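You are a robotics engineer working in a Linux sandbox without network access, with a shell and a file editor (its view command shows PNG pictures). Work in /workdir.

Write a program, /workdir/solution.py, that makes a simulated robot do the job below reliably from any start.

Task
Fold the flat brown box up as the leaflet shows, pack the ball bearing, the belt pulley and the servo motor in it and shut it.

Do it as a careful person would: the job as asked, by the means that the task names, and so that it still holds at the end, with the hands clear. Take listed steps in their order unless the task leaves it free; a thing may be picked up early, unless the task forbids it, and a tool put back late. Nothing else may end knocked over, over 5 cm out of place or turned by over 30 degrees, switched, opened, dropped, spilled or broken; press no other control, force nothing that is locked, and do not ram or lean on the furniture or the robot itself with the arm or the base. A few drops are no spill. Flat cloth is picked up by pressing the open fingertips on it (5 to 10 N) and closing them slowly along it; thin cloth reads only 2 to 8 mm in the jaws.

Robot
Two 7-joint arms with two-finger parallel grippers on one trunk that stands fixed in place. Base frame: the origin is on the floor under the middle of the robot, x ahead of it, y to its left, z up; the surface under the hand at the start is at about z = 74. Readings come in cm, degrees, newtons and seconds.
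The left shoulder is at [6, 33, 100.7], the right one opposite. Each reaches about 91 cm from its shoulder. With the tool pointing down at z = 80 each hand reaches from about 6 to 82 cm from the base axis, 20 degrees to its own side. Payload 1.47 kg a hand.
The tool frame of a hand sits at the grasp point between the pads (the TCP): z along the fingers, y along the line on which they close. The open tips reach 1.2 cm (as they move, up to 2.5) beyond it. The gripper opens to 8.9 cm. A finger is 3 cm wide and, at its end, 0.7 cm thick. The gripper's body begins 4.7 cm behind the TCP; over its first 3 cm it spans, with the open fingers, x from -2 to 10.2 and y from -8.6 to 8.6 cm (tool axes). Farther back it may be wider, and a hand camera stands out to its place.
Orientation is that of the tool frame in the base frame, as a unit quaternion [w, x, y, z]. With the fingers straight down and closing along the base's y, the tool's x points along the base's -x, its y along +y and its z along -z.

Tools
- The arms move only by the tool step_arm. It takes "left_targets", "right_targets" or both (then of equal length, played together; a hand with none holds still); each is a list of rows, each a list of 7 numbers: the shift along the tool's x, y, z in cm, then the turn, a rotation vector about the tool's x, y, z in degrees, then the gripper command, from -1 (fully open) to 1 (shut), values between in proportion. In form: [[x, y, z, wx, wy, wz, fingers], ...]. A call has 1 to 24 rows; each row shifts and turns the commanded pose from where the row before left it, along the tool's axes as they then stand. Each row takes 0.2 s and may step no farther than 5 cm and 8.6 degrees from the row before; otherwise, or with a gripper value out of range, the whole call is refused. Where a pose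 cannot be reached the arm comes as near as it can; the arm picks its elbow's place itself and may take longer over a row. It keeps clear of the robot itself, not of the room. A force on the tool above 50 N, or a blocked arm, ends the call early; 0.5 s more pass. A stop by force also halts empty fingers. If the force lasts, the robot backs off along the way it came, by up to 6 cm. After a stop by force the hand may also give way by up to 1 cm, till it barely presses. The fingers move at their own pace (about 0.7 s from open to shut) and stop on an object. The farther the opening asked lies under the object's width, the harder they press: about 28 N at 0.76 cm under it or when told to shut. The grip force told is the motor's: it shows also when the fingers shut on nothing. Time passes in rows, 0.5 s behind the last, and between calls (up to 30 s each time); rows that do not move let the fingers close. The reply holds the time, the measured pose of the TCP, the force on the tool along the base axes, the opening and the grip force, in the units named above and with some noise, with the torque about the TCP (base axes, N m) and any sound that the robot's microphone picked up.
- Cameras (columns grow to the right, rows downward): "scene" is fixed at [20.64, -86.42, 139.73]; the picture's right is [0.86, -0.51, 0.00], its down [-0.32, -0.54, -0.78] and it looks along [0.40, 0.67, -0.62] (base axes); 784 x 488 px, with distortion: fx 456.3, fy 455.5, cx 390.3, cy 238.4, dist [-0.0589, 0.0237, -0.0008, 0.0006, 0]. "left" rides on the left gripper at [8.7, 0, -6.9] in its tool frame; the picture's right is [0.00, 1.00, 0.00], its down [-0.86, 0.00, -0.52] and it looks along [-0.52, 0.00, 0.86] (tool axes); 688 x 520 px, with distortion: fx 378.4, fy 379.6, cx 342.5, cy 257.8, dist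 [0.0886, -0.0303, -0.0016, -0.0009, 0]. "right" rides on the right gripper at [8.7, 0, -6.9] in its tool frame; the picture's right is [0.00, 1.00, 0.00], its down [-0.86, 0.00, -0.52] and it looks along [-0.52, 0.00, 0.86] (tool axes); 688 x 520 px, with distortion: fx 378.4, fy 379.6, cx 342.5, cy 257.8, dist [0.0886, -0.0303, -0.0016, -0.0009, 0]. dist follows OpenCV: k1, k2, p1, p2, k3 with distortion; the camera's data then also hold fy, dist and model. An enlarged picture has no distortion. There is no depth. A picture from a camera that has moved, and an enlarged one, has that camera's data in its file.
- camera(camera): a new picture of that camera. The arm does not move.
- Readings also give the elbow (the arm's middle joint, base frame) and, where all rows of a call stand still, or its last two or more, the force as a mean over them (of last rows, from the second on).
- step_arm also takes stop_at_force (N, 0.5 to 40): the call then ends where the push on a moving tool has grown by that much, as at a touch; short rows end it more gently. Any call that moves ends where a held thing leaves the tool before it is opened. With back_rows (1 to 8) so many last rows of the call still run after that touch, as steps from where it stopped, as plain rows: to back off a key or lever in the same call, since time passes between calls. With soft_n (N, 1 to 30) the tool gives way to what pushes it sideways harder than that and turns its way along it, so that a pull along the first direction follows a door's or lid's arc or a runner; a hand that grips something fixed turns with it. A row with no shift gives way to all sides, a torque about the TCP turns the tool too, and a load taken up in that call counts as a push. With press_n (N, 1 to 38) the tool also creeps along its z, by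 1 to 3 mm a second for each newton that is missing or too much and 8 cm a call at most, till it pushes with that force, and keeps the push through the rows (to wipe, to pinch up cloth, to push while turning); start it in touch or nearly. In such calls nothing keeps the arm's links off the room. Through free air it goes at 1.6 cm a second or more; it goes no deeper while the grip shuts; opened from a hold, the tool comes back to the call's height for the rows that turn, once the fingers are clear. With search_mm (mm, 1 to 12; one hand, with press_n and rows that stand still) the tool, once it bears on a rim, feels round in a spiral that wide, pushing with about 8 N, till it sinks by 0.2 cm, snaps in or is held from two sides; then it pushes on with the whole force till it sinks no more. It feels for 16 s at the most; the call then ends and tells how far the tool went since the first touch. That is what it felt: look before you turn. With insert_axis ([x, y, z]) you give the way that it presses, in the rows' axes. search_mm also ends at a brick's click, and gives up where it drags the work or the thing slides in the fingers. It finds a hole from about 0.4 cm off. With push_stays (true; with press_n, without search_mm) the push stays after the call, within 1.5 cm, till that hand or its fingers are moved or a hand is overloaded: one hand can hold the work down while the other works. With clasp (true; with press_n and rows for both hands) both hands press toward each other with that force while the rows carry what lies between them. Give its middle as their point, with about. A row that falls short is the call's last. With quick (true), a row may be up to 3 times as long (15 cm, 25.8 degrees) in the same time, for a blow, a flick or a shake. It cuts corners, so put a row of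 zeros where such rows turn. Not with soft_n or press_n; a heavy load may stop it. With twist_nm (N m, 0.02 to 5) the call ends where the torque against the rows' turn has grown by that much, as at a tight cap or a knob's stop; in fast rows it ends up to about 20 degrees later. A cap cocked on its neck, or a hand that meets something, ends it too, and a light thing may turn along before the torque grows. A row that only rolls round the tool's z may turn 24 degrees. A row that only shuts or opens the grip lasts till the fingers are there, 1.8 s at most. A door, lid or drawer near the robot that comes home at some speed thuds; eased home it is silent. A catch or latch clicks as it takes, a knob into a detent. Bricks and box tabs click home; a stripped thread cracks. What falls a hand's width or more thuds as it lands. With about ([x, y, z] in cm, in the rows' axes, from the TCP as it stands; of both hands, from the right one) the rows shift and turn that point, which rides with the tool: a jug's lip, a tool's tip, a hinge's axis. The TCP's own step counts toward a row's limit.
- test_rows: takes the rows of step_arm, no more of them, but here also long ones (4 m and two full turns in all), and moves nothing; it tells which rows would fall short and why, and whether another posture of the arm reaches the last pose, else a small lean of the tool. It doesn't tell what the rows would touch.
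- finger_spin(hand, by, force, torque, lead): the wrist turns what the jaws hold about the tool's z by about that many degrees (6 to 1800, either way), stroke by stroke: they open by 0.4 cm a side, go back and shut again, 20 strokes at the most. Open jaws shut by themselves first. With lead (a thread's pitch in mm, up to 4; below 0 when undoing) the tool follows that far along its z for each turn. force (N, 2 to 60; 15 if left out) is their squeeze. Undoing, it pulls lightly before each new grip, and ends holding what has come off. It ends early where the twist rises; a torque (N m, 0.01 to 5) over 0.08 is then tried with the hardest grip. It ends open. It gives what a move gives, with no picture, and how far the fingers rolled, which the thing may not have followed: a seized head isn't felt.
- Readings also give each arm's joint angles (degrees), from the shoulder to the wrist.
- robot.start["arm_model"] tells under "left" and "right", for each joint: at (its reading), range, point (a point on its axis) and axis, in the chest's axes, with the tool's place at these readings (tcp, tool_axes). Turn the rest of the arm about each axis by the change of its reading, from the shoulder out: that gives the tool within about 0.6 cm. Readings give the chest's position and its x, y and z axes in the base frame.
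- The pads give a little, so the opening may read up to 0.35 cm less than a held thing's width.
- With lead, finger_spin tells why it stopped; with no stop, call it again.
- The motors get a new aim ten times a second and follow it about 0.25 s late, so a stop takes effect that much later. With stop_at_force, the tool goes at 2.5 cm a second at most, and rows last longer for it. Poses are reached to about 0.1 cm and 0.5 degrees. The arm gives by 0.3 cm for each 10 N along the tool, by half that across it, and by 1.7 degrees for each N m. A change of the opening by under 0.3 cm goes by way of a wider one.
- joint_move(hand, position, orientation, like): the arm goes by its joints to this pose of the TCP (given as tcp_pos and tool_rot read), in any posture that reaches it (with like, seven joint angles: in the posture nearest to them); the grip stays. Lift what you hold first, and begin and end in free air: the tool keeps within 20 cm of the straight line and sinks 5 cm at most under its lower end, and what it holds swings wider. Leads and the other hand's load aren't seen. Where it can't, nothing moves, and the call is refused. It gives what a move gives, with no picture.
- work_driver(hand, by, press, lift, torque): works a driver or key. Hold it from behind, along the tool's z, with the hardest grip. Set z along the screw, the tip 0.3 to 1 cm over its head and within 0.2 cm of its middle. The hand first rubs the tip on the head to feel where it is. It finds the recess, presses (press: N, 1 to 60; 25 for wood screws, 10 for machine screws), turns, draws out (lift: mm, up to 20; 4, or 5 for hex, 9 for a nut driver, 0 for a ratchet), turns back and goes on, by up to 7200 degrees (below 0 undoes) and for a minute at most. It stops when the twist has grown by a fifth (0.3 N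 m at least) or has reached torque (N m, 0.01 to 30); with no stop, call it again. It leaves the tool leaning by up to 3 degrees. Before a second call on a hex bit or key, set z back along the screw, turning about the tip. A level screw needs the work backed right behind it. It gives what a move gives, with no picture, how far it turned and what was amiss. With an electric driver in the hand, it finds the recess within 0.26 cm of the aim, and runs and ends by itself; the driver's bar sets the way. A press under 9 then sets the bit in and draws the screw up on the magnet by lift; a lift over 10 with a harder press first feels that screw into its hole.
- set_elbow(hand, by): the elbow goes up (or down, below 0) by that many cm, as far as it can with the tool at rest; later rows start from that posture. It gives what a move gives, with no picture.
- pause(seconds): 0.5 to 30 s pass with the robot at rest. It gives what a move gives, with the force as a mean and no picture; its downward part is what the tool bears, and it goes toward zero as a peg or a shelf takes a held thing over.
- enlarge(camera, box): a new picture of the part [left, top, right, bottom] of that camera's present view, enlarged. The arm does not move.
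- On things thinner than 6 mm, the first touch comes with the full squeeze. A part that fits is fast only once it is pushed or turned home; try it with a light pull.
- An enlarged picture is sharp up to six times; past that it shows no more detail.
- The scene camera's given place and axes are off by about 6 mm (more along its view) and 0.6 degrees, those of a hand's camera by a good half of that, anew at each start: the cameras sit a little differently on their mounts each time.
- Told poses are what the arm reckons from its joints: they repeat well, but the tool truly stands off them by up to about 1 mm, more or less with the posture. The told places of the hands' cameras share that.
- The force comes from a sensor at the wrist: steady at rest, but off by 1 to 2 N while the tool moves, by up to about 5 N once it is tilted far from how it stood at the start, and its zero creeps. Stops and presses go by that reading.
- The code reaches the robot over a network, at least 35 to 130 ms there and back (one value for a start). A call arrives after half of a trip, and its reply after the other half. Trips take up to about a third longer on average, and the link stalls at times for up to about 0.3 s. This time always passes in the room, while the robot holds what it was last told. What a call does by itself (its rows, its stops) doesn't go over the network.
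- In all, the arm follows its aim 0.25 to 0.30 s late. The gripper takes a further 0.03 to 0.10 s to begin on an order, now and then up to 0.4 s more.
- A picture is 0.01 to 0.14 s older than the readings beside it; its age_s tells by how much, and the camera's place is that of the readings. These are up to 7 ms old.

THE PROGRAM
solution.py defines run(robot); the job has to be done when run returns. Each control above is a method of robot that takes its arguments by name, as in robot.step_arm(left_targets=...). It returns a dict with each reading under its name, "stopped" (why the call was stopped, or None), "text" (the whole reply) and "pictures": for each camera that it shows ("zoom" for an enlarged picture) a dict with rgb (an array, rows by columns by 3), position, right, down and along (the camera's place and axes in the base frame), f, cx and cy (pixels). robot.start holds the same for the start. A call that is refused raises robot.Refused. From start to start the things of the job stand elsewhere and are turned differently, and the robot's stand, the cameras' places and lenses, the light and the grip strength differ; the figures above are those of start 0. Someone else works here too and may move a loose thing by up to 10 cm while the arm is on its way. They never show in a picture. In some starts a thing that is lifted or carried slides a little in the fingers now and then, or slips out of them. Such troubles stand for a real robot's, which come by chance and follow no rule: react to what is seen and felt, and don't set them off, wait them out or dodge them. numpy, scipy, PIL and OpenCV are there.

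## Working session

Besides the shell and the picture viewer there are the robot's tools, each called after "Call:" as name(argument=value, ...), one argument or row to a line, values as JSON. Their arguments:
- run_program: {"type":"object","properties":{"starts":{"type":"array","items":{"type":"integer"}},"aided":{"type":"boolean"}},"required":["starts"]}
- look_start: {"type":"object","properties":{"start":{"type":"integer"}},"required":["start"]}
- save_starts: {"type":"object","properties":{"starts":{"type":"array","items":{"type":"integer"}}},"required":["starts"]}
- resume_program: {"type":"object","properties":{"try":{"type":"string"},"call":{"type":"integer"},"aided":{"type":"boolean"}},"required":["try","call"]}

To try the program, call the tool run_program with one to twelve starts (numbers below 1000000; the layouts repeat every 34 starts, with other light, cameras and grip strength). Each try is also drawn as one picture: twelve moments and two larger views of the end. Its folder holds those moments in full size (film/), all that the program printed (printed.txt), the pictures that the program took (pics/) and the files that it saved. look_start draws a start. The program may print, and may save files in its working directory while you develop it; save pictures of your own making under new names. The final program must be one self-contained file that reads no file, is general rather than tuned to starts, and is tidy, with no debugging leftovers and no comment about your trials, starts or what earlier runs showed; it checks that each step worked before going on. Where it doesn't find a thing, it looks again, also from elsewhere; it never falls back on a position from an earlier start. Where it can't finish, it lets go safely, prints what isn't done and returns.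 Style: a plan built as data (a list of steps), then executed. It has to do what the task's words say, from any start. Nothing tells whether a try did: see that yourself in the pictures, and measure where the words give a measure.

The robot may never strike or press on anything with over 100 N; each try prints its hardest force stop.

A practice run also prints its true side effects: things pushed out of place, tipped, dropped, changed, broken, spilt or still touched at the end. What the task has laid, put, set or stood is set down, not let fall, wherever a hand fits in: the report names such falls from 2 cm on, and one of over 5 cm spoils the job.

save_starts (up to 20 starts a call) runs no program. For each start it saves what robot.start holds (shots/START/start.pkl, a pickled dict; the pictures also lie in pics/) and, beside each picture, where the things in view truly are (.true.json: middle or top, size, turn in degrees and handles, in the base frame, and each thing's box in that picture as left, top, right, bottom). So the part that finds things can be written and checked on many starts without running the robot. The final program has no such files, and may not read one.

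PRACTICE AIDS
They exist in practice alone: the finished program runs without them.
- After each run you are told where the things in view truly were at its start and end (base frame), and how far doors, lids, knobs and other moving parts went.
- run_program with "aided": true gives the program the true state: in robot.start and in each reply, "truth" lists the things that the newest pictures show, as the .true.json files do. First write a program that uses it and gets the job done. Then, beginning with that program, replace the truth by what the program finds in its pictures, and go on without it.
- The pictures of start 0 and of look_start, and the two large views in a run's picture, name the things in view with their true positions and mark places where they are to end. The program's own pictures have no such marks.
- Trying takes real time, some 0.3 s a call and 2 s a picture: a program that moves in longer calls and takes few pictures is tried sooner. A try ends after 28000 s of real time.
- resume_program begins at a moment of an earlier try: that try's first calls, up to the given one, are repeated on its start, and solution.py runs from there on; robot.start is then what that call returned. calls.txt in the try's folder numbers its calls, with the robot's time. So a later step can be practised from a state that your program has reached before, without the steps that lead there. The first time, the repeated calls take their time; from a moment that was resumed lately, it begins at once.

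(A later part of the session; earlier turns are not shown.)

Call:
run_program(
  starts=[108,109,110,111,112,113,114,117],
  aided=true,
)

```text
start 108: the program ran to its end; ended at 867 s after 393 calls; force stops 0; side effects: none; picture: runs/077_start108/film.png
truly, at the start (base frame, cm): flat brown box middle [62.6, -17.9, 74.1], turned 159.0 degrees; ball bearing middle [53.2, 5.1, 74.9], turned -88.0 degrees; flat brown box inside top [62.6, -18.1, 74.3], turned 159.0 degrees; belt pulley middle [60.4, 23.0, 74.9], turned 95.0 degrees; servo motor middle [62.7, 12.1, 74.9], turned 19.0 degrees; flat brown box right back ear middle [46.7, -23.9, 74.1], turned to 0.0 degrees (shut 90.0, open 0.0); flat brown box right side middle [50.6, -13.4, 74.1], turned to 0.0 degrees (shut 90.0, open 0.0); flat brown box right lid wing middle [43.7, -34.7, 74.1], turned to 0.0 degrees (shut 90.0, open 0.0); flat brown box right front ear middle [54.6, -2.8, 74.1], turned to -0.0 degrees (shut 90.0, open 0.0); flat brown box back wall middle [58.6, -28.5, 74.1], turned to -0.0 degrees (shut 90.0, open 0.0); flat brown box lid middle [54.8, -38.6, 74.1], turned to -0.0 degrees (shut 90.0, open 0.0); flat brown box front wall middle [66.6, -7.3, 74.1], turned to -0.0 degrees (shut 90.0, open 0.0); flat brown box inner wall middle [68.7, -1.8, 74.1], turned to -0.0 degrees (shut 90.0, open 0.0); flat brown box lid flap middle [51.1, -48.3, 74.1], turned to 0.0 degrees (shut 90.0, open 0.0); flat brown box wall top middle [67.7, -4.5, 74.1], turned to -0.0 degrees (shut 90.0, open 0.0); flat brown box left back ear middle [70.6, -33.0, 74.1], turned to 0.0 degrees (shut 90.0, open 0.0)
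truly, at the end (base frame, cm): flat brown box middle [51.5, -6.2, 74.1], turned 179.0 degrees; ball bearing middle [45.5, -4.9, 75.2], turned -74.0 degrees; belt pulley middle [50.9, -7.5, 75.2], turned 109.0 degrees; servo motor middle [56.6, -5.3, 75.2], turned -4.0 degrees; flat brown box wall top middle [51.7, 2.1, 79.5], turned to 79.7 degrees (shut 90.0, open 0.0); flat brown box front wall middle [51.7, 2.4, 76.8], turned to 89.6 degrees (shut 90.0, open 0.0); flat brown box inner wall middle [51.7, 1.7, 77.0], turned to 99.4 degrees (shut 90.0, open 0.0); flat brown box lid flap middle [51.7, 1.4, 76.9], turned to 89.3 degrees (shut 90.0, open 0.0); flat brown box left front ear middle [58.9, 2.0, 76.8], turned to 89.6 degrees (shut 90.0, open 0.0); flat brown box back wall middle [51.4, -14.9, 76.8], turned to 90.1 degrees (shut 90.0, open 0.0); flat brown box lid middle [51.5, -6.7, 79.3], turned to 91.0 degrees (shut 90.0, open 0.0); flat brown box right lid wing middle [41.8, -6.2, 77.2], turned to 90.6 degrees (shut 90.0, open 0.0); flat brown box right side middle [41.3, -6.0, 76.8], turned to 89.3 degrees (shut 90.0, open 0.0); blue plug middle [67.6, 47.6, 74.7], turned -93.0 degrees; flat brown box left lid wing middle [61.2, -6.6, 77.2], turned to 90.3 degrees (shut 90.0, open 0.0); flat brown box left side middle [61.7, -6.4, 76.8], turned to 89.3 degrees (shut 90.0, open 0.0)
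truly, parts that move: flat brown box right back ear turns from 90 (shut) to 0 (open) degrees: 0 at the start, -16.8 to 152.3 on the way, 89.7 at the end; flat brown box right side turns from 90 (shut) to 0 (open) degrees: 0 at the start, 0 to 143 on the way, 89.3 at the end; flat brown box right lid wing turns from 90 (shut) to 0 (open) degrees: 0 at the start, -2.1 to 172 on the way, 90.6 at the end; flat brown box right front ear turns from 90 (shut) to 0 (open) degrees: -0 at the start, -16.8 to 151 on the way, 89.6 at the end; flat brown box back wall turns from 90 (shut) to 0 (open) degrees: -0 at the start, -1.8 to 90.5 on the way, 90.1 at the end; flat brown box lid turns from 90 (shut) to 0 (open) degrees: -0 at the start, -0.1 to 91 on the way, 91 at the end; flat brown box front wall turns from 90 (shut) to 0 (open) degrees: -0 at the start, -0.1 to 93.4 on the way, 89.6 at the end; flat brown box inner wall turns from 90 (shut) to 0 (open) degrees: -0 at the start, -0 to 107 on the way, 99.4 at the end

start 109: the program ran to its end; ended at 816 s after 375 calls; force stops 0; side effects: none; picture: runs/077_start109/film.png
truly, at the start (base frame, cm): flat brown box middle [58.9, -12.2, 74.1], turned 164.0 degrees; ball bearing middle [52.4, 17.7, 74.9], turned -87.0 degrees; flat brown box inside top [58.9, -12.4, 74.3], turned 164.0 degrees; belt pulley middle [60.1, 30.5, 74.9], turned -112.0 degrees; servo motor middle [71.1, 21.2, 74.9], turned -98.0 degrees; flat brown box right back ear middle [43.5, -19.5, 74.1], turned to 0.0 degrees (shut 90.0, open 0.0); flat brown box right side middle [46.6, -8.7, 74.1], turned to 0.0 degrees (shut 90.0, open 0.0); flat brown box back wall middle [55.8, -23.1, 74.1], turned to -0.0 degrees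 (shut 90.0, open 0.0); flat brown box right lid wing middle [41.4, -30.6, 74.1], turned to 0.0 degrees (shut 90.0, open 0.0); flat brown box right front ear middle [49.7, 2.1, 74.1], turned to -0.0 degrees (shut 90.0, open 0.0); flat brown box lid middle [52.8, -33.5, 74.1], turned to 0.0 degrees (shut 90.0, open 0.0); flat brown box front wall middle [62.0, -1.3, 74.1], turned to -0.0 degrees (shut 90.0, open 0.0); flat brown box inner wall middle [63.7, 4.4, 74.1], turned to -0.0 degrees (shut 90.0, open 0.0); flat brown box wall top middle [62.9, 1.5, 74.1], turned to -0.0 degrees (shut 90.0, open 0.0); flat brown box left back ear middle [68.1, -26.6, 74.1], turned to 0.0 degrees (shut 90.0, open 0.0); flat brown box left side middle [71.2, -15.8, 74.1], turned to 0.0 degrees (shut 90.0, open 0.0)
truly, at the end (base frame, cm): flat brown box middle [51.3, -6.3, 74.1], turned 179.0 degrees; servo motor middle [57.3, -5.3, 75.2], turned -91.0 degrees; flat brown box wall top middle [51.4, 2.1, 79.5], turned to 79.3 degrees (shut 90.0, open 0.0); flat brown box front wall middle [51.5, 2.4, 76.8], turned to 89.6 degrees (shut 90.0, open 0.0); flat brown box inner wall middle [51.4, 1.7, 77.0], turned to 99.8 degrees (shut 90.0, open 0.0); flat brown box lid flap middle [51.4, 1.4, 77.0], turned to 89.3 degrees (shut 90.0, open 0.0); flat brown box back wall middle [51.2, -14.9, 76.8], turned to 90.1 degrees (shut 90.0, open 0.0); flat brown box lid middle [51.3, -6.7, 79.3], turned to 90.9 degrees (shut 90.0, open 0.0); flat brown box right lid wing middle [41.6, -6.3, 77.2], turned to 90.6 degrees (shut 90.0, open 0.0); flat brown box right side middle [41.1, -6.1, 76.8], turned to 89.3 degrees (shut 90.0, open 0.0); flat brown box left lid wing middle [61.0, -6.6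, 77.2], turned to 90.1 degrees (shut 90.0, open 0.0); flat brown box left side middle [61.5, -6.4, 76.8], turned to 89.3 degrees (shut 90.0, open 0.0)
truly, parts that move: flat brown box right back ear turns from 90 (shut) to 0 (open) degrees: 0 at the start, -21.5 to 152 on the way, 89.7 at the end; flat brown box right side turns from 90 (shut) to 0 (open) degrees: 0 at the start, 0 to 145.2 on the way, 89.3 at the end; flat brown box back wall turns from 90 (shut) to 0 (open) degrees: -0 at the start, -1.7 to 90.5 on the way, 90.1 at the end; flat brown box right lid wing turns from 90 (shut) to 0 (open) degrees: 0 at the start, -2.7 to 172 on the way, 90.6 at the end; flat brown box right front ear turns from 90 (shut) to 0 (open) degrees: -0 at the start, -21.6 to 151.6 on the way, 89.6 at the end; flat brown box lid turns from 90 (shut) to 0 (open) degrees: 0 at the start, -0.1 to 90.9 on the way, 90.9 at the end; flat brown box front wall turns from 90 (shut) to 0 (open) degrees: -0 at the start, -0.1 to 93.5 on the way, 89.6 at the end; flat brown box inner wall turns from 90 (shut) to 0 (open) degrees: -0 at the start, -0 to 108.6 on the way, 99.8 at the end

start 110: the program ran to its end; ended at 845 s after 390 calls; force stops 0; side effects: none; picture: runs/077_start110/film.png
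truly, at the start (base frame, cm): flat brown box middle [55.5, -14.2, 74.1], turned 163.0 degrees; ball bearing middle [65.0, 14.2, 74.9], turned 16.0 degrees; flat brown box inside top [55.4, -14.4, 74.3], turned 163.0 degrees; belt pulley middle [48.0, 23.5, 74.9], turned 28.0 degrees; servo motor middle [39.5, 6.2, 74.9], turned 67.0 degrees; flat brown box right front ear middle [46.6, 0.3, 74.1], turned to -0.0 degrees (shut 90.0, open 0.0); flat brown box right side middle [43.2, -10.4, 74.1], turned to 0.0 degrees (shut 90.0, open 0.0); flat brown box right back ear middle [39.9, -21.1, 74.1], turned to 0.0 degrees (shut 90.0, open 0.0); flat brown box back wall middle [52.1, -25.0, 74.1], turned to -0.0 degrees (shut 90.0, open 0.0); flat brown box inner wall middle [60.6, 2.2, 74.1], turned to -0.0 degrees (shut 90.0, open 0.0); flat brown box wall top middle [59.8, -0.6, 74.1], turned to -0.0 degrees (shut 90.0, open 0.0); flat brown box right lid wing middle [37.5, -32.1, 74.1], turned to 0.0 degrees (shut 90.0, open 0.0); flat brown box front wall middle [58.9, -3.4, 74.1], turned to -0.0 degrees (shut 90.0, open 0.0); flat brown box lid middle [48.8, -35.3, 74.1], turned to 0.0 degrees (shut 90.0, open 0.0); flat brown box left side middle [67.7, -18.1, 74.1], turned to 0.0 degrees (shut 90.0, open 0.0); flat brown box left back ear middle [64.3, -28.8, 74.1], turned to 0.0 degrees (shut 90.0, open 0.0)
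truly, at the end (base frame, cm): flat brown box middle [51.5, -6.3, 74.1], turned 179.0 degrees; ball bearing middle [46.1, -5.2, 75.2], turned 30.0 degrees; servo motor middle [57.3, -4.0, 75.2], turned 89.0 degrees; flat brown box wall top middle [51.7, 2.0, 79.5], turned to 80.1 degrees (shut 90.0, open 0.0); flat brown box right front ear middle [44.5, 2.2, 76.8], turned to 89.6 degrees (shut 90.0, open 0.0); flat brown box front wall middle [51.7, 2.4, 76.8], turned to 89.5 degrees (shut 90.0, open 0.0); flat brown box inner wall middle [51.7, 1.6, 77.0], turned to 99.0 degrees (shut 90.0, open 0.0); flat brown box lid flap middle [51.7, 1.3, 77.0], turned to 89.6 degrees (shut 90.0, open 0.0); flat brown box back wall middle [51.3, -15.0, 76.8], turned to 90.3 degrees (shut 90.0, open 0.0); flat brown box lid middle [51.5, -6.8, 79.3], turned to 90.7 degrees (shut 90.0, open 0.0); blue plug middle [57.6, 52.6, 74.7], turned -93.0 degrees; flat brown box right lid wing middle [41.9, -6.3, 77.2], turned to 90.4 degrees (shut 90.0, open 0.0); flat brown box right side middle [41.4, -6.1, 76.8], turned to 89.3 degrees (shut 90.0, open 0.0); flat brown box left lid wing middle [61.2, -6.7, 77.2], turned to 89.8 degrees (shut 90.0, open 0.0); flat brown box left side middle [61.7, -6.5, 76.8], turned to 89.3 degrees (shut 90.0, open 0.0)
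truly, parts that move: flat brown box right front ear turns from 90 (shut) to 0 (open) degrees: -0 at the start, -21.1 to 151.2 on the way, 89.6 at the end; flat brown box right side turns from 90 (shut) to 0 (open) degrees: 0 at the start, 0 to 144.9 on the way, 89.3 at the end; flat brown box right back ear turns from 90 (shut) to 0 (open) degrees: 0 at the start, -21 to 151.9 on the way, 89.8 at the end; flat brown box back wall turns from 90 (shut) to 0 (open) degrees: -0 at the start, -1.8 to 90.5 on the way, 90.3 at the end; flat brown box inner wall turns from 90 (shut) to 0 (open) degrees: -0 at the start, -0 to 105.8 on the way, 99 at the end; flat brown box wall top turns from 90 (shut) to 0 (open) degrees: -0 at the start, -0 to 98.5 on the way, 80.1 at the end; flat brown box right lid wing turns from 90 (shut) to 0 (open) degrees: 0 at the start, 0 to 172 on the way, 90.4 at the end; flat brown box front wall turns from 90 (shut) to 0 (open) degrees: -0 at the start, -0 to 93.3 on the way, 89.5 at the end

start 111: the program ran to its end; ended at 934 s after 421 calls; force stops 0; side effects: none; picture: runs/077_start111/film.png
truly, at the start (base frame, cm): flat brown box middle [61.6, -28.5, 74.1], turned 169.0 degrees; ball bearing middle [47.9, 4.5, 74.9], turned 59.0 degrees; flat brown box inside top [61.6, -28.6, 74.3], turned 169.0 degrees; belt pulley middle [74.6, -3.2, 74.9], turned 158.0 degrees; servo motor middle [45.0, -9.2, 74.9], turned 97.0 degrees; flat brown box right back ear middle [46.9, -37.1, 74.1], turned to 0.0 degrees (shut 90.0, open 0.0); flat brown box right side middle [49.0, -26.1, 74.1], turned to 0.0 degrees (shut 90.0, open 0.0); flat brown box back wall middle [59.5, -39.6, 74.1], turned to -0.0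 degrees (shut 90.0, open 0.0); flat brown box right lid wing middle [45.8, -48.3, 74.1], turned to 0.0 degrees (shut 90.0, open 0.0); flat brown box right front ear middle [51.1, -15.0, 74.1], turned to -0.0 degrees (shut 90.0, open 0.0); flat brown box lid middle [57.4, -50.2, 74.1], turned to 0.0 degrees (shut 90.0, open 0.0); flat brown box front wall middle [63.7, -17.3, 74.1], turned to -0.0 degrees (shut 90.0, open 0.0); flat brown box inner wall middle [64.8, -11.5, 74.1], turned to -0.0 degrees (shut 90.0, open 0.0); flat brown box wall top middle [64.3, -14.4, 74.1], turned to -0.0 degrees (shut 90.0, open 0.0); flat brown box left back ear middle [72.1, -41.9, 74.1], turned to 0.0 degrees (shut 90.0, open 0.0); flat brown box left side middle [74.2, -30.9, 74.1], turned to 0.0 degrees (shut 90.0, open 0.0)
truly, at the end (base frame, cm): flat brown box middle [51.4, -6.2, 74.1], turned 179.0 degrees; ball bearing middle [45.9, -5.0, 75.2], turned 89.0 degrees; belt pulley middle [51.7, -7.5, 75.2], turned 174.0 degrees; servo motor middle [57.2, -5.2, 75.2], turned 90.0 degrees; flat brown box wall top middle [51.5, 2.2, 79.5], turned to 79.0 degrees (shut 90.0, open 0.0); flat brown box front wall middle [51.5, 2.5, 76.8], turned to 89.6 degrees (shut 90.0, open 0.0); flat brown box inner wall middle [51.5, 1.8, 77.0], turned to 100.1 degrees (shut 90.0, open 0.0); flat brown box lid flap middle [51.5, 1.4, 77.0], turned to 89.4 degrees (shut 90.0, open 0.0); flat brown box left front ear middle [58.8, 2.1, 76.8], turned to 89.6 degrees (shut 90.0, open 0.0); flat brown box back wall middle [51.3, -14.8, 76.8], turned to 90.1 degrees (shut 90.0, open 0.0); flat brown box lid middle [51.4, -6.7, 79.3], turned to 90.8 degrees (shut 90.0, open 0.0); flat brown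 box right lid wing middle [41.7, -6.2, 77.2], turned to 90.4 degrees (shut 90.0, open 0.0); flat brown box right side middle [41.2, -6.0, 76.8], turned to 89.3 degrees (shut 90.0, open 0.0); flat brown box left lid wing middle [61.1, -6.5, 77.2], turned to 90.0 degrees (shut 90.0, open 0.0); flat brown box left side middle [61.6, -6.3, 76.8], turned to 89.3 degrees (shut 90.0, open 0.0)
truly, parts that move: flat brown box right back ear turns from 90 (shut) to 0 (open) degrees: 0 at the start, -20.1 to 151.8 on the way, 89.7 at the end; flat brown box right side turns from 90 (shut) to 0 (open) degrees: 0 at the start, 0 to 144.5 on the way, 89.3 at the end; flat brown box back wall turns from 90 (shut) to 0 (open) degrees: -0 at the start, -1.6 to 90.5 on the way, 90.1 at the end; flat brown box right lid wing turns from 90 (shut) to 0 (open) degrees: 0 at the start, 0 to 172 on the way, 90.4 at the end; flat brown box right front ear turns from 90 (shut) to 0 (open) degrees: -0 at the start, -20.1 to 151.5 on the way, 89.6 at the end; flat brown box lid turns from 90 (shut) to 0 (open) degrees: 0 at the start, -0.1 to 90.8 on the way, 90.8 at the end; flat brown box front wall turns from 90 (shut) to 0 (open) degrees: -0 at the start, -0 to 93.6 on the way, 89.6 at the end; flat brown box inner wall turns from 90 (shut) to 0 (open) degrees: -0 at the start, -0 to 110.2 on the way, 100.1 at the end

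start 112: the program ran to its end; ended at 821 s after 359 calls; force stops 0; side effects: none; picture: runs/077_start112/film.png
truly, at the start (base frame, cm): flat brown box middle [48.0, -6.3, 74.1], turned 165.0 degrees; ball bearing middle [37.7, 19.7, 74.9], turned -92.0 degrees; flat brown box inside top [47.9, -6.5, 74.3], turned 165.0 degrees; belt pulley middle [55.7, 17.9, 74.9], turned -55.0 degrees; servo motor middle [64.8, 21.0, 74.9], turned 146.0 degrees; flat brown box back wall middle [45.0, -17.2, 74.1], turned to -0.0 degrees (shut 90.0, open 0.0); flat brown box right back ear middle [32.7, -13.8, 74.1], turned to 0.0 degrees (shut 90.0, open 0.0); flat brown box right side middle [35.6, -2.9, 74.1], turned to 0.0 degrees (shut 90.0, open 0.0); flat brown box lid middle [42.1, -27.6, 74.1], turned to 0.0 degrees (shut 90.0, open 0.0); flat brown box left back ear middle [57.3, -20.6, 74.1], turned to 0.0 degrees (shut 90.0, open 0.0); flat brown box left side middle [60.3, -9.7, 74.1], turned to 0.0 degrees (shut 90.0, open 0.0); flat brown box right lid wing middle [30.7, -24.9, 74.1], turned to 0.0 degrees (shut 90.0, open 0.0); flat brown box front wall middle [51.0, 4.6, 74.1], turned to -0.0 degrees (shut 90.0, open 0.0); flat brown box inner wall middle [52.6, 10.3, 74.1], turned to -0.0 degrees (shut 90.0, open 0.0); flat brown box left lid wing middle [53.4, -31.1, 74.1], turned to 0.0 degrees (shut 90.0, open 0.0); flat brown box right front ear middle [38.6, 7.9, 74.1], turned to -0.0 degrees (shut 90.0, open 0.0)
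truly, at the end (base frame, cm): flat brown box middle [51.1, -5.3, 74.1], turned 180.0 degrees; ball bearing middle [37.7, 19.7, 74.9], turned -92.0 degrees; flat brown box inside top [51.1, -5.5, 74.3], turned 180.0 degrees; belt pulley middle [55.7, 17.9, 74.9], turned -55.0 degrees; servo motor middle [64.8, 21.0, 74.9], turned 146.0 degrees; flat brown box wall top middle [51.2, 3.0, 79.5], turned to 79.9 degrees (shut 90.0, open 0.0); flat brown box lid flap middle [50.9, -36.1, 80.3], turned to 49.4 degrees (shut 90.0, open 0.0); flat brown box right front ear middle [43.9, 3.1, 76.9], turned to 89.7 degrees (shut 90.0, open 0.0); flat brown box right lid wing middle [41.3, -27.0, 78.6], turned to 90.6 degrees (shut 90.0, open 0.0); flat brown box front wall middle [51.2, 3.4, 76.8], turned to 89.6 degrees (shut 90.0, open 0.0); flat brown box inner wall middle [51.2, 2.7, 77.0], turned to 99.2 degrees (shut 90.0, open 0.0); flat brown box lid middle [51.0, -27.2, 76.5], turned to 8.0 degrees (shut 90.0, open 0.0); flat brown box left lid wing middle [60.7, -27.1, 78.6], turned to 90.5 degrees (shut 90.0, open 0.0); flat brown box left front ear middle [58.5, 3.0, 76.9], turned to 89.8 degrees (shut 90.0, open 0.0); flat brown box right back ear middle [43.7, -14.2, 76.9], turned to 78.5 degrees (shut 90.0, open 0.0); flat brown box left back ear middle [58.4, -14.3, 76.9], turned to 78.6 degrees (shut 90.0, open 0.0)
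truly, parts that move: flat brown box back wall turns from 90 (shut) to 0 (open) degrees: -0 at the start, -1.8 to 6.2 on the way, 5.2 at the end; flat brown box right back ear turns from 90 (shut) to 0 (open) degrees: 0 at the start, -20.6 to 152.1 on the way, 78.5 at the end; flat brown box right side turns from 90 (shut) to 0 (open) degrees: 0 at the start, 0 to 144.7 on the way, 88.7 at the end; flat brown box lid turns from 90 (shut) to 0 (open) degrees: 0 at the start, -0.1 to 56.3 on the way, 8 at the end; flat brown box left back ear turns from 90 (shut) to 0 (open) degrees: 0 at the start, -8.3 to 152 on the way, 78.6 at the end; flat brown box left side turns from 90 (shut) to 0 (open) degrees: 0 at the start, 0 to 139.3 on the way, 88.7 at the end; flat brown box right lid wing turns from 90 (shut) to 0 (open) degrees: 0 at the start, 0 to 172 on the way, 90.6 at the end; flat brown box front wall turns from 90 (shut) to 0 (open) degrees: -0 at the start, -0.1 to 90.5 on the way, 89.6 at the end

start 113: the program ran to its end; ended at 898 s after 401 calls; force stops 0; side effects: none; picture: runs/077_start113/film.png
truly, at the start (base frame, cm): flat brown box middle [61.7, -14.3, 74.1], turned -168.0 degrees; ball bearing middle [82.3, 14.5, 74.9], turned 50.0 degrees; flat brown box inside top [61.7, -14.4, 74.3], turned -168.0 degrees; belt pulley middle [44.3, 8.3, 74.9], turned 77.0 degrees; servo motor middle [50.7, 21.5, 74.9], turned 159.0 degrees; flat brown box right side middle [49.2, -17.0, 74.1], turned to 0.0 degrees (shut 90.0, open 0.0); flat brown box right front ear middle [46.8, -6.0, 74.1], turned to -0.0 degrees (shut 90.0, open 0.0); flat brown box right back ear middle [51.6, -28.0, 74.1], turned to 0.0 degrees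 (shut 90.0, open 0.0); flat brown box inner wall middle [58.0, 2.6, 74.1], turned to -0.0 degrees (shut 90.0, open 0.0); flat brown box front wall middle [59.2, -3.2, 74.1], turned to -0.0 degrees (shut 90.0, open 0.0); flat brown box wall top middle [58.6, -0.3, 74.1], turned to -0.0 degrees (shut 90.0, open 0.0); flat brown box back wall middle [64.1, -25.3, 74.1], turned to -0.0 degrees (shut 90.0, open 0.0); flat brown box right lid wing middle [55.0, -38.7, 74.1], turned to 0.0 degrees (shut 90.0, open 0.0); flat brown box left side middle [74.2, -11.5, 74.1], turned to 0.0 degrees (shut 90.0, open 0.0); flat brown box lid middle [66.4, -35.9, 74.1], turned to 0.0 degrees (shut 90.0, open 0.0); flat brown box left front ear middle [71.8, -0.5, 74.1], turned to -0.0 degrees (shut 90.0, open 0.0)
truly, at the end (base frame, cm): flat brown box middle [51.6, -6.3, 74.1], turned 179.0 degrees; servo motor middle [56.6, -5.2, 75.2], turned 179.0 degrees; flat brown box wall top middle [51.7, 2.1, 79.5], turned to 79.5 degrees (shut 90.0, open 0.0); flat brown box front wall middle [51.7, 2.4, 76.8], turned to 89.6 degrees (shut 90.0, open 0.0); flat brown box inner wall middle [51.7, 1.7, 77.0], turned to 99.6 degrees (shut 90.0, open 0.0); flat brown box lid flap middle [51.7, 1.3, 76.8], turned to 88.8 degrees (shut 90.0, open 0.0); flat brown box back wall middle [51.4, -14.9, 76.8], turned to 90.1 degrees (shut 90.0, open 0.0); flat brown box lid middle [51.5, -6.8, 79.2], turned to 91.4 degrees (shut 90.0, open 0.0); blue plug middle [62.6, 47.6, 74.7], turned -93.0 degrees; flat brown box right lid wing middle [41.9, -6.3, 77.2], turned to 90.4 degrees (shut 90.0, open 0.0); flat brown box right side middle [41.4, -6.1, 76.8], turned to 89.4 degrees (shut 90.0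, open 0.0); flat brown box left lid wing middle [61.2, -6.7, 77.2], turned to 90.3 degrees (shut 90.0, open 0.0); flat brown box left side middle [61.7, -6.5, 76.8], turned to 89.4 degrees (shut 90.0, open 0.0)
truly, parts that move: flat brown box right side turns from 90 (shut) to 0 (open) degrees: 0 at the start, 0 to 145.1 on the way, 89.4 at the end; flat brown box right front ear turns from 90 (shut) to 0 (open) degrees: -0 at the start, -21.7 to 151.3 on the way, 89.6 at the end; flat brown box right back ear turns from 90 (shut) to 0 (open) degrees: 0 at the start, -21.7 to 152.2 on the way, 89.7 at the end; flat brown box inner wall turns from 90 (shut) to 0 (open) degrees: -0 at the start, -0 to 109.3 on the way, 99.6 at the end; flat brown box front wall turns from 90 (shut) to 0 (open) degrees: -0 at the start, -0.1 to 94.3 on the way, 89.6 at the end; flat brown box wall top turns from 90 (shut) to 0 (open) degrees: -0 at the start, -0 to 98.3 on the way, 79.5 at the end; flat brown box back wall turns from 90 (shut) to 0 (open) degrees: -0 at the start, -1.7 to 90.5 on the way, 90.1 at the end; flat brown box right lid wing turns from 90 (shut) to 0 (open) degrees: 0 at the start, 0 to 172 on the way, 90.4 at the end

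start 114: the program ran to its end; ended at 887 s after 400 calls; force stops 0; side effects: none; picture: runs/077_start114/film.png
truly, at the start (base frame, cm): flat brown box middle [61.0, -13.4, 74.1], turned -150.0 degrees; ball bearing middle [52.6, 11.0, 74.9], turned 67.0 degrees; flat brown box inside top [61.1, -13.5, 74.3], turned -150.0 degrees; belt pulley middle [58.7, 18.4, 74.9], turned -75.0 degrees; servo motor middle [75.7, 24.2, 74.9], turned 61.0 degrees; flat brown box right front ear middle [44.2, -10.2, 74.1], turned to -0.0 degrees (shut 90.0, open 0.0); flat brown box right side middle [49.9, -19.9, 74.1], turned to 0.0 degrees (shut 90.0, open 0.0); flat brown box front wall middle [55.2, -3.6, 74.1], turned to -0.0 degrees (shut 90.0, open 0.0); flat brown box wall top middle [53.7, -1.1, 74.1], turned to -0.0 degrees (shut 90.0, open 0.0); flat brown box inner wall middle [52.2, 1.5, 74.1], turned to -0.0 degrees (shut 90.0, open 0.0); flat brown box right back ear middle [55.6, -29.6, 74.1], turned to 0.0 degrees (shut 90.0, open 0.0); flat brown box back wall middle [66.7, -23.2, 74.1], turned to -0.0 degrees (shut 90.0, open 0.0); flat brown box left front ear middle [66.3, 2.8, 74.1], turned to -0.0 degrees (shut 90.0, open 0.0); flat brown box left side middle [72.0, -6.9, 74.1], turned to 0.0 degrees (shut 90.0, open 0.0); flat brown box right lid wing middle [62.2, -38.7, 74.1], turned to 0.0 degrees (shut 90.0, open 0.0); flat brown box left back ear middle [77.7, -16.6, 74.1], turned to 0.0 degrees (shut 90.0, open 0.0)
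truly, at the end (base frame, cm): flat brown box middle [51.6, -6.0, 74.1], turned 179.0 degrees; servo motor middle [57.3, -4.9, 75.2], turned 90.0 degrees; flat brown box wall top middle [51.7, 2.4, 79.5], turned to 79.4 degrees (shut 90.0, open 0.0); flat brown box front wall middle [51.7, 2.7, 76.8], turned to 89.6 degrees (shut 90.0, open 0.0); flat brown box inner wall middle [51.7, 2.0, 77.0], turned to 99.7 degrees (shut 90.0, open 0.0); flat brown box lid flap middle [51.7, 1.6, 77.0], turned to 89.7 degrees (shut 90.0, open 0.0); flat brown box back wall middle [51.5, -14.6, 76.8], turned to 90.3 degrees (shut 90.0, open 0.0); flat brown box lid middle [51.6, -6.5, 79.3], turned to 90.6 degrees (shut 90.0, open 0.0); flat brown box right lid wing middle [41.9, -6.0, 77.3], turned to 90.3 degrees (shut 90.0, open 0.0); flat brown box right side middle [41.4, -5.9, 76.8], turned to 89.3 degrees (shut 90.0, open 0.0); flat brown box left lid wing middle [61.3, -6.3, 77.3], turned to 90.1 degrees (shut 90.0, open 0.0); flat brown box left side middle [61.8, -6.1, 76.8], turned to 89.3 degrees (shut 90.0, open 0.0); blue plug middle [67.6, 52.6, 74.7], turned -93.0 degrees
truly, parts that move: flat brown box right front ear turns from 90 (shut) to 0 (open) degrees: -0 at the start, -20.8 to 151.2 on the way, 89.6 at the end; flat brown box right side turns from 90 (shut) to 0 (open) degrees: 0 at the start, 0 to 144.9 on the way, 89.3 at the end; flat brown box front wall turns from 90 (shut) to 0 (open) degrees: -0 at the start, -0.1 to 94.6 on the way, 89.6 at the end; flat brown box wall top turns from 90 (shut) to 0 (open) degrees: -0 at the start, -0 to 98.3 on the way, 79.4 at the end; flat brown box inner wall turns from 90 (shut) to 0 (open) degrees: -0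 at the start, -0 to 110.7 on the way, 99.7 at the end; flat brown box right back ear turns from 90 (shut) to 0 (open) degrees: 0 at the start, -20.8 to 151.7 on the way, 89.8 at the end; flat brown box back wall turns from 90 (shut) to 0 (open) degrees: -0 at the start, -1.7 to 90.5 on the way, 90.3 at the end; flat brown box left front ear turns from 90 (shut) to 0 (open) degrees: -0 at the start, -8.5 to 152.2 on the way, 89.6 at the end

start 117: the program ran to its end; ended at 938 s after 436 calls; force stops 0; side effects: none; picture: runs/077_start117/film.png
truly, at the start (base frame, cm): flat brown box middle [55.0, -31.2, 74.1], turned -165.0 degrees; ball bearing middle [41.4, 2.2, 74.9], turned 178.0 degrees; flat brown box inside top [55.0, -31.4, 74.3], turned -165.0 degrees; belt pulley middle [56.1, 2.6, 74.9], turned -135.0 degrees; servo motor middle [50.6, -4.6, 74.9], turned 169.0 degrees; flat brown box right side middle [42.6, -34.5, 74.1], turned to 0.0 degrees (shut 90.0, open 0.0); flat brown box right front ear middle [39.7, -23.6, 74.1], turned to -0.0 degrees (shut 90.0, open 0.0); flat brown box right back ear middle [45.5, -45.4, 74.1], turned to 0.0 degrees (shut 90.0, open 0.0); flat brown box front wall middle [52.1, -20.3, 74.1], turned to -0.0 degrees (shut 90.0, open 0.0); flat brown box wall top middle [51.3, -17.4, 74.1], turned to -0.0 degrees (shut 90.0, open 0.0); flat brown box inner wall middle [50.6, -14.6, 74.1], turned to -0.0 degrees (shut 90.0, open 0.0); flat brown box back wall middle [57.9, -42.2, 74.1], turned to -0.0 degrees (shut 90.0, open 0.0); flat brown box right lid wing middle [49.4, -56.0, 74.1], turned to 0.0 degrees (shut 90.0, open 0.0); flat brown box left side middle [67.4, -27.9, 74.1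], turned to 0.0 degrees (shut 90.0, open 0.0); flat brown box left front ear middle [64.5, -17.1, 74.1], turned to -0.0 degrees (shut 90.0, open 0.0); flat brown box lid middle [60.7, -52.6, 74.1], turned to 0.0 degrees (shut 90.0, open 0.0)
truly, at the end (base frame, cm): flat brown box middle [51.6, -6.4, 74.1], turned 179.0 degrees; ball bearing middle [46.1, -5.1, 75.2], turned -159.0 degrees; servo motor middle [57.3, -5.3, 75.2], turned 179.0 degrees; blue plug middle [57.6, 37.6, 74.7], turned -93.0 degrees; flat brown box wall top middle [51.8, 1.9, 79.5], turned to 79.6 degrees (shut 90.0, open 0.0); flat brown box front wall middle [51.8, 2.2, 76.8], turned to 89.6 degrees (shut 90.0, open 0.0); flat brown box inner wall middle [51.8, 1.5, 77.0], turned to 99.5 degrees (shut 90.0, open 0.0); flat brown box lid flap middle [51.8, 1.2, 76.9], turned to 89.3 degrees (shut 90.0, open 0.0); flat brown box back wall middle [51.4, -15.1, 76.8], turned to 90.3 degrees (shut 90.0, open 0.0); flat brown box left front ear middle [59.0, 1.7, 76.8], turned to 89.6 degrees (shut 90.0, open 0.0); flat brown box lid middle [51.6, -6.9, 79.3], turned to 91.0 degrees (shut 90.0, open 0.0); flat brown box right lid wing middle [41.9, -6.4, 77.2], turned to 90.3 degrees (shut 90.0, open 0.0); flat brown box right side middle [41.4, -6.2, 76.8], turned to 89.3 degrees (shut 90.0, open 0.0); flat brown box left lid wing middle [61.3, -6.8, 77.2], turned to 89.9 degrees (shut 90.0, open 0.0); flat brown box left side middle [61.8, -6.7, 76.8], turned to 89.3 degrees (shut 90.0, open 0.0)
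truly, parts that move: flat brown box right side turns from 90 (shut) to 0 (open) degrees: 0 at the start, 0 to 145 on the way, 89.3 at the end; flat brown box right front ear turns from 90 (shut) to 0 (open) degrees: -0 at the start, -21.4 to 151.3 on the way, 89.6 at the end; flat brown box right back ear turns from 90 (shut) to 0 (open) degrees: 0 at the start, -21.3 to 152.3 on the way, 89.8 at the end; flat brown box front wall turns from 90 (shut) to 0 (open) degrees: -0 at the start, -0.1 to 90.6 on the way, 89.6 at the end; flat brown box wall top turns from 90 (shut) to 0 (open) degrees: -0 at the start, -0 to 98 on the way, 79.6 at the end; flat brown box inner wall turns from 90 (shut) to 0 (open) degrees: -0 at the start, -0 to 109.2 on the way, 99.5 at the end; flat brown box back wall turns from 90 (shut) to 0 (open) degrees: -0 at the start, -1.7 to 90.5 on the way, 90.3 at the end; flat brown box right lid wing turns from 90 (shut) to 0 (open) degrees: 0 at the start, 0 to 172 on the way, 90.3 at the end
```

```bash
cd /workdir; ./sm 077 | grep -v "place \[" | cut -c1-210
```

```text
--- 077_start108
[1] see 3 1.00 d[-0.04 0.09] 0.44 LID=3/-0 [0.46 0.04 -0.25 0.03 0.16 -0.03]
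[15] see 3 0.99 d[-0.07 -0.09] 0.11 WT=74/80 LID=87/91
[15] The box is folded, packed and shut.
[15] END Sf=89 Sn=89 Eff=90 Efn=90 Ebf=90 Ebn=90 FW=90 WT=80 IW=99 BW=90 LID=91 Wf=90 Wn=91 FL=89 {'ball bearing': '[-6.0 1.2 1.2]', 'belt pulley': '[-0.6 -1.3 1.2]', 'servo motor': '[5.1 1.0 1.2]'}
worst pose error 0.14
--- 077_start109
[1] see 3 0.99 d[ 0.15 -0.01] 0.03 LID=2/0 [0.12 -0.12 -0.38 0.30 0.34 0.05]
[15] see 3 0.99 d[ 0.19 -0.10] 0.13 LID=86/91
[15] The box is folded, packed and shut.
[15] END Sf=89 Sn=89 Eff=90 Efn=90 Ebf=90 Ebn=90 FW=90 WT=79 IW=100 BW=90 LID=91 Wf=90 Wn=91 FL=89 {'ball bearing': '[-5.3 1.1 1.2]', 'belt pulley': '[0.3 -1.3 1.2]', 'servo motor': '[6.0 1.1 1.2]'}
worst pose error 0.19
--- 077_start110
[1] see 3 1.00 d[ 0.03 -0.04] -0.26 LID=-5/0 [-0.23 0.27 0.52 0.21 -0.14 -0.01]
[15] see 3 0.97 d[ 0.09 -0.26] -0.28 WT=32/80
[15] The box is folded, packed and shut.
[15] END Sf=89 Sn=89 Eff=90 Efn=90 Ebf=90 Ebn=90 FW=90 WT=80 IW=99 BW=90 LID=91 Wf=90 Wn=90 FL=90 {'ball bearing': '[-5.4 1.0 1.2]', 'belt pulley': '[0.3 -1.3 1.2]', 'servo motor': '[5.8 2.4 1.2]'}
worst pose error 0.26
--- 077_start111
[1] see 3 1.00 d[ 0.04 -0.03] -0.31 [0.13 -0.01 -0.55 0.41 0.10 -0.01]
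[15] see 3 0.99 d[ 0.04 -0.17] -0.22 LID=87/91
[15] The box is folded, packed and shut.
[15] END Sf=89 Sn=89 Eff=90 Efn=90 Ebf=90 Ebn=90 FW=90 WT=79 IW=100 BW=90 LID=91 Wf=90 Wn=90 FL=89 {'ball bearing': '[-5.5 1.1 1.2]', 'belt pulley': '[0.3 -1.3 1.2]', 'servo motor': '[5.8 1.1 1.2]'}
worst pose error 0.17
--- 077_start112
[1] see 3 0.99 d[-0.01 -0.06] -0.33 [0.00 -0.01 0.12 -0.00 -0.03 -0.01]
[8] see 2 0.98 d[-0.14 -0.06] 0.30 WT=15/21
[11] see 2 0.99 d[-0.06 -0.06] 0.20 BW=15/4 LID=0/14
[11] Trouble in 'raise the back wall and fold the lid's wings and flap': the tray didn't come up
[11] see 2 1.00 d[-0.13 -0.05] -0.15 BW=13/5 LID=0/10
[11] Trouble in 'raise the back wall and fold the lid's wings and flap': the tray didn't come up
[11] see 2 1.00 d[-0.07 -0.14] -0.38 WT=29/80 BW=12/5 LID=0/8
[11] Not done: raise the back wall and fold the lid's wings and flap; pack the ball bearing; pack the belt pulley; pack the servo motor; shut the lid
[11] END Sf=89 Sn=89 Eff=90 Efn=90 Ebf=79 Ebn=78 FW=90 WT=80 IW=99 BW=5 LID=8 Wf=90 Wn=91 FL=49 {'ball bearing': '[-13.4 25.0 0.9]', 'belt pulley': '[4.6 23.2 0.9]', 'servo motor': '[13.7 26.3 0.9]'}
worst pose error 0.14
--- 077_start113
[1] see 3 1.00 d[-0.09 0.02] 0.51 [0.10 0.15 0.29 0.03 0.24 0.03]
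[15] see 3 0.99 d[-0.06 -0.20] -0.10 WT=31/80 LID=89/91
[15] The box is folded, packed and shut.
[15] END Sf=89 Sn=89 Eff=90 Efn=90 Ebf=90 Ebn=90 FW=90 WT=80 IW=100 BW=90 LID=91 Wf=90 Wn=90 FL=89 {'ball bearing': '[-5.9 1.3 1.2]', 'belt pulley': '[-0.5 -1.2 1.2]', 'servo motor': '[5.0 1.2 1.2]'}
worst pose error 0.2
--- 077_start114
[1] see 3 0.81 d[ 0.30 0.63] 0.39
[1] see 3 0.97 d[-0.19 0.09] 0.33 LID=6/0 [0.48 0.00 -0.02 -0.02 0.36 0.00]
[9] see 2 0.99 d[-0.03 -0.11] -0.28 WT=103/80
[10] see 2 0.97 d[-0.08 -0.02] 0.09 WT=103/80
[11] see 2 0.95 d[ 0.10 0.03] -0.26 WT=98/79
[12] see 2 0.94 d[ 0.10 0.03] -0.22 WT=97/79 IW=106/100
[13] see 2 0.94 d[ 0.08 0.04] -0.18 WT=96/79 IW=107/100
[14] see 2 0.94 d[ 0.07 0.05] -0.14 WT=96/79 IW=107/100
[15] see 3 0.95 d[-0.24 -0.40] -0.31 WT=101/79 IW=109/100 LID=85/91 Wn=71/90
[15] The box is folded, packed and shut.
[15] END Sf=89 Sn=89 Eff=90 Efn=90 Ebf=90 Ebn=90 FW=90 WT=79 IW=100 BW=90 LID=91 Wf=90 Wn=90 FL=90 {'ball bearing': '[-5.5 1.2 1.2]', 'belt pulley': '[0.1 -1.3 1.2]', 'servo motor': '[5.7 1.2 1.2]'}
worst pose error 0.4
--- 077_start117
[1] see 3 1.00 d[ 0.06 0.14] -0.08 [0.09 0.34 0.43 0.17 -0.12 -0.05]
[2] Trouble in 'move the parts out of the way': the ball bearing isn't between the jaws
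[2] see 2 1.00 d[ 0.12 0.09] -0.09
[8] see 2 1.00 d[-0.05 0.12] -0.54 FW=49/43
[15] see 3 0.99 d[ 0.03 -0.21] -0.26 WT=25/80 LID=89/91
[15] The box is folded, packed and shut.
[15] END Sf=89 Sn=89 Eff=90 Efn=90 Ebf=90 Ebn=90 FW=90 WT=80 IW=100 BW=90 LID=91 Wf=90 Wn=90 FL=89 {'ball bearing': '[-5.5 1.2 1.2]', 'belt pulley': '[-0.2 -1.2 1.2]', 'servo motor': '[5.7 1.2 1.2]'}
worst pose error 0.21
```

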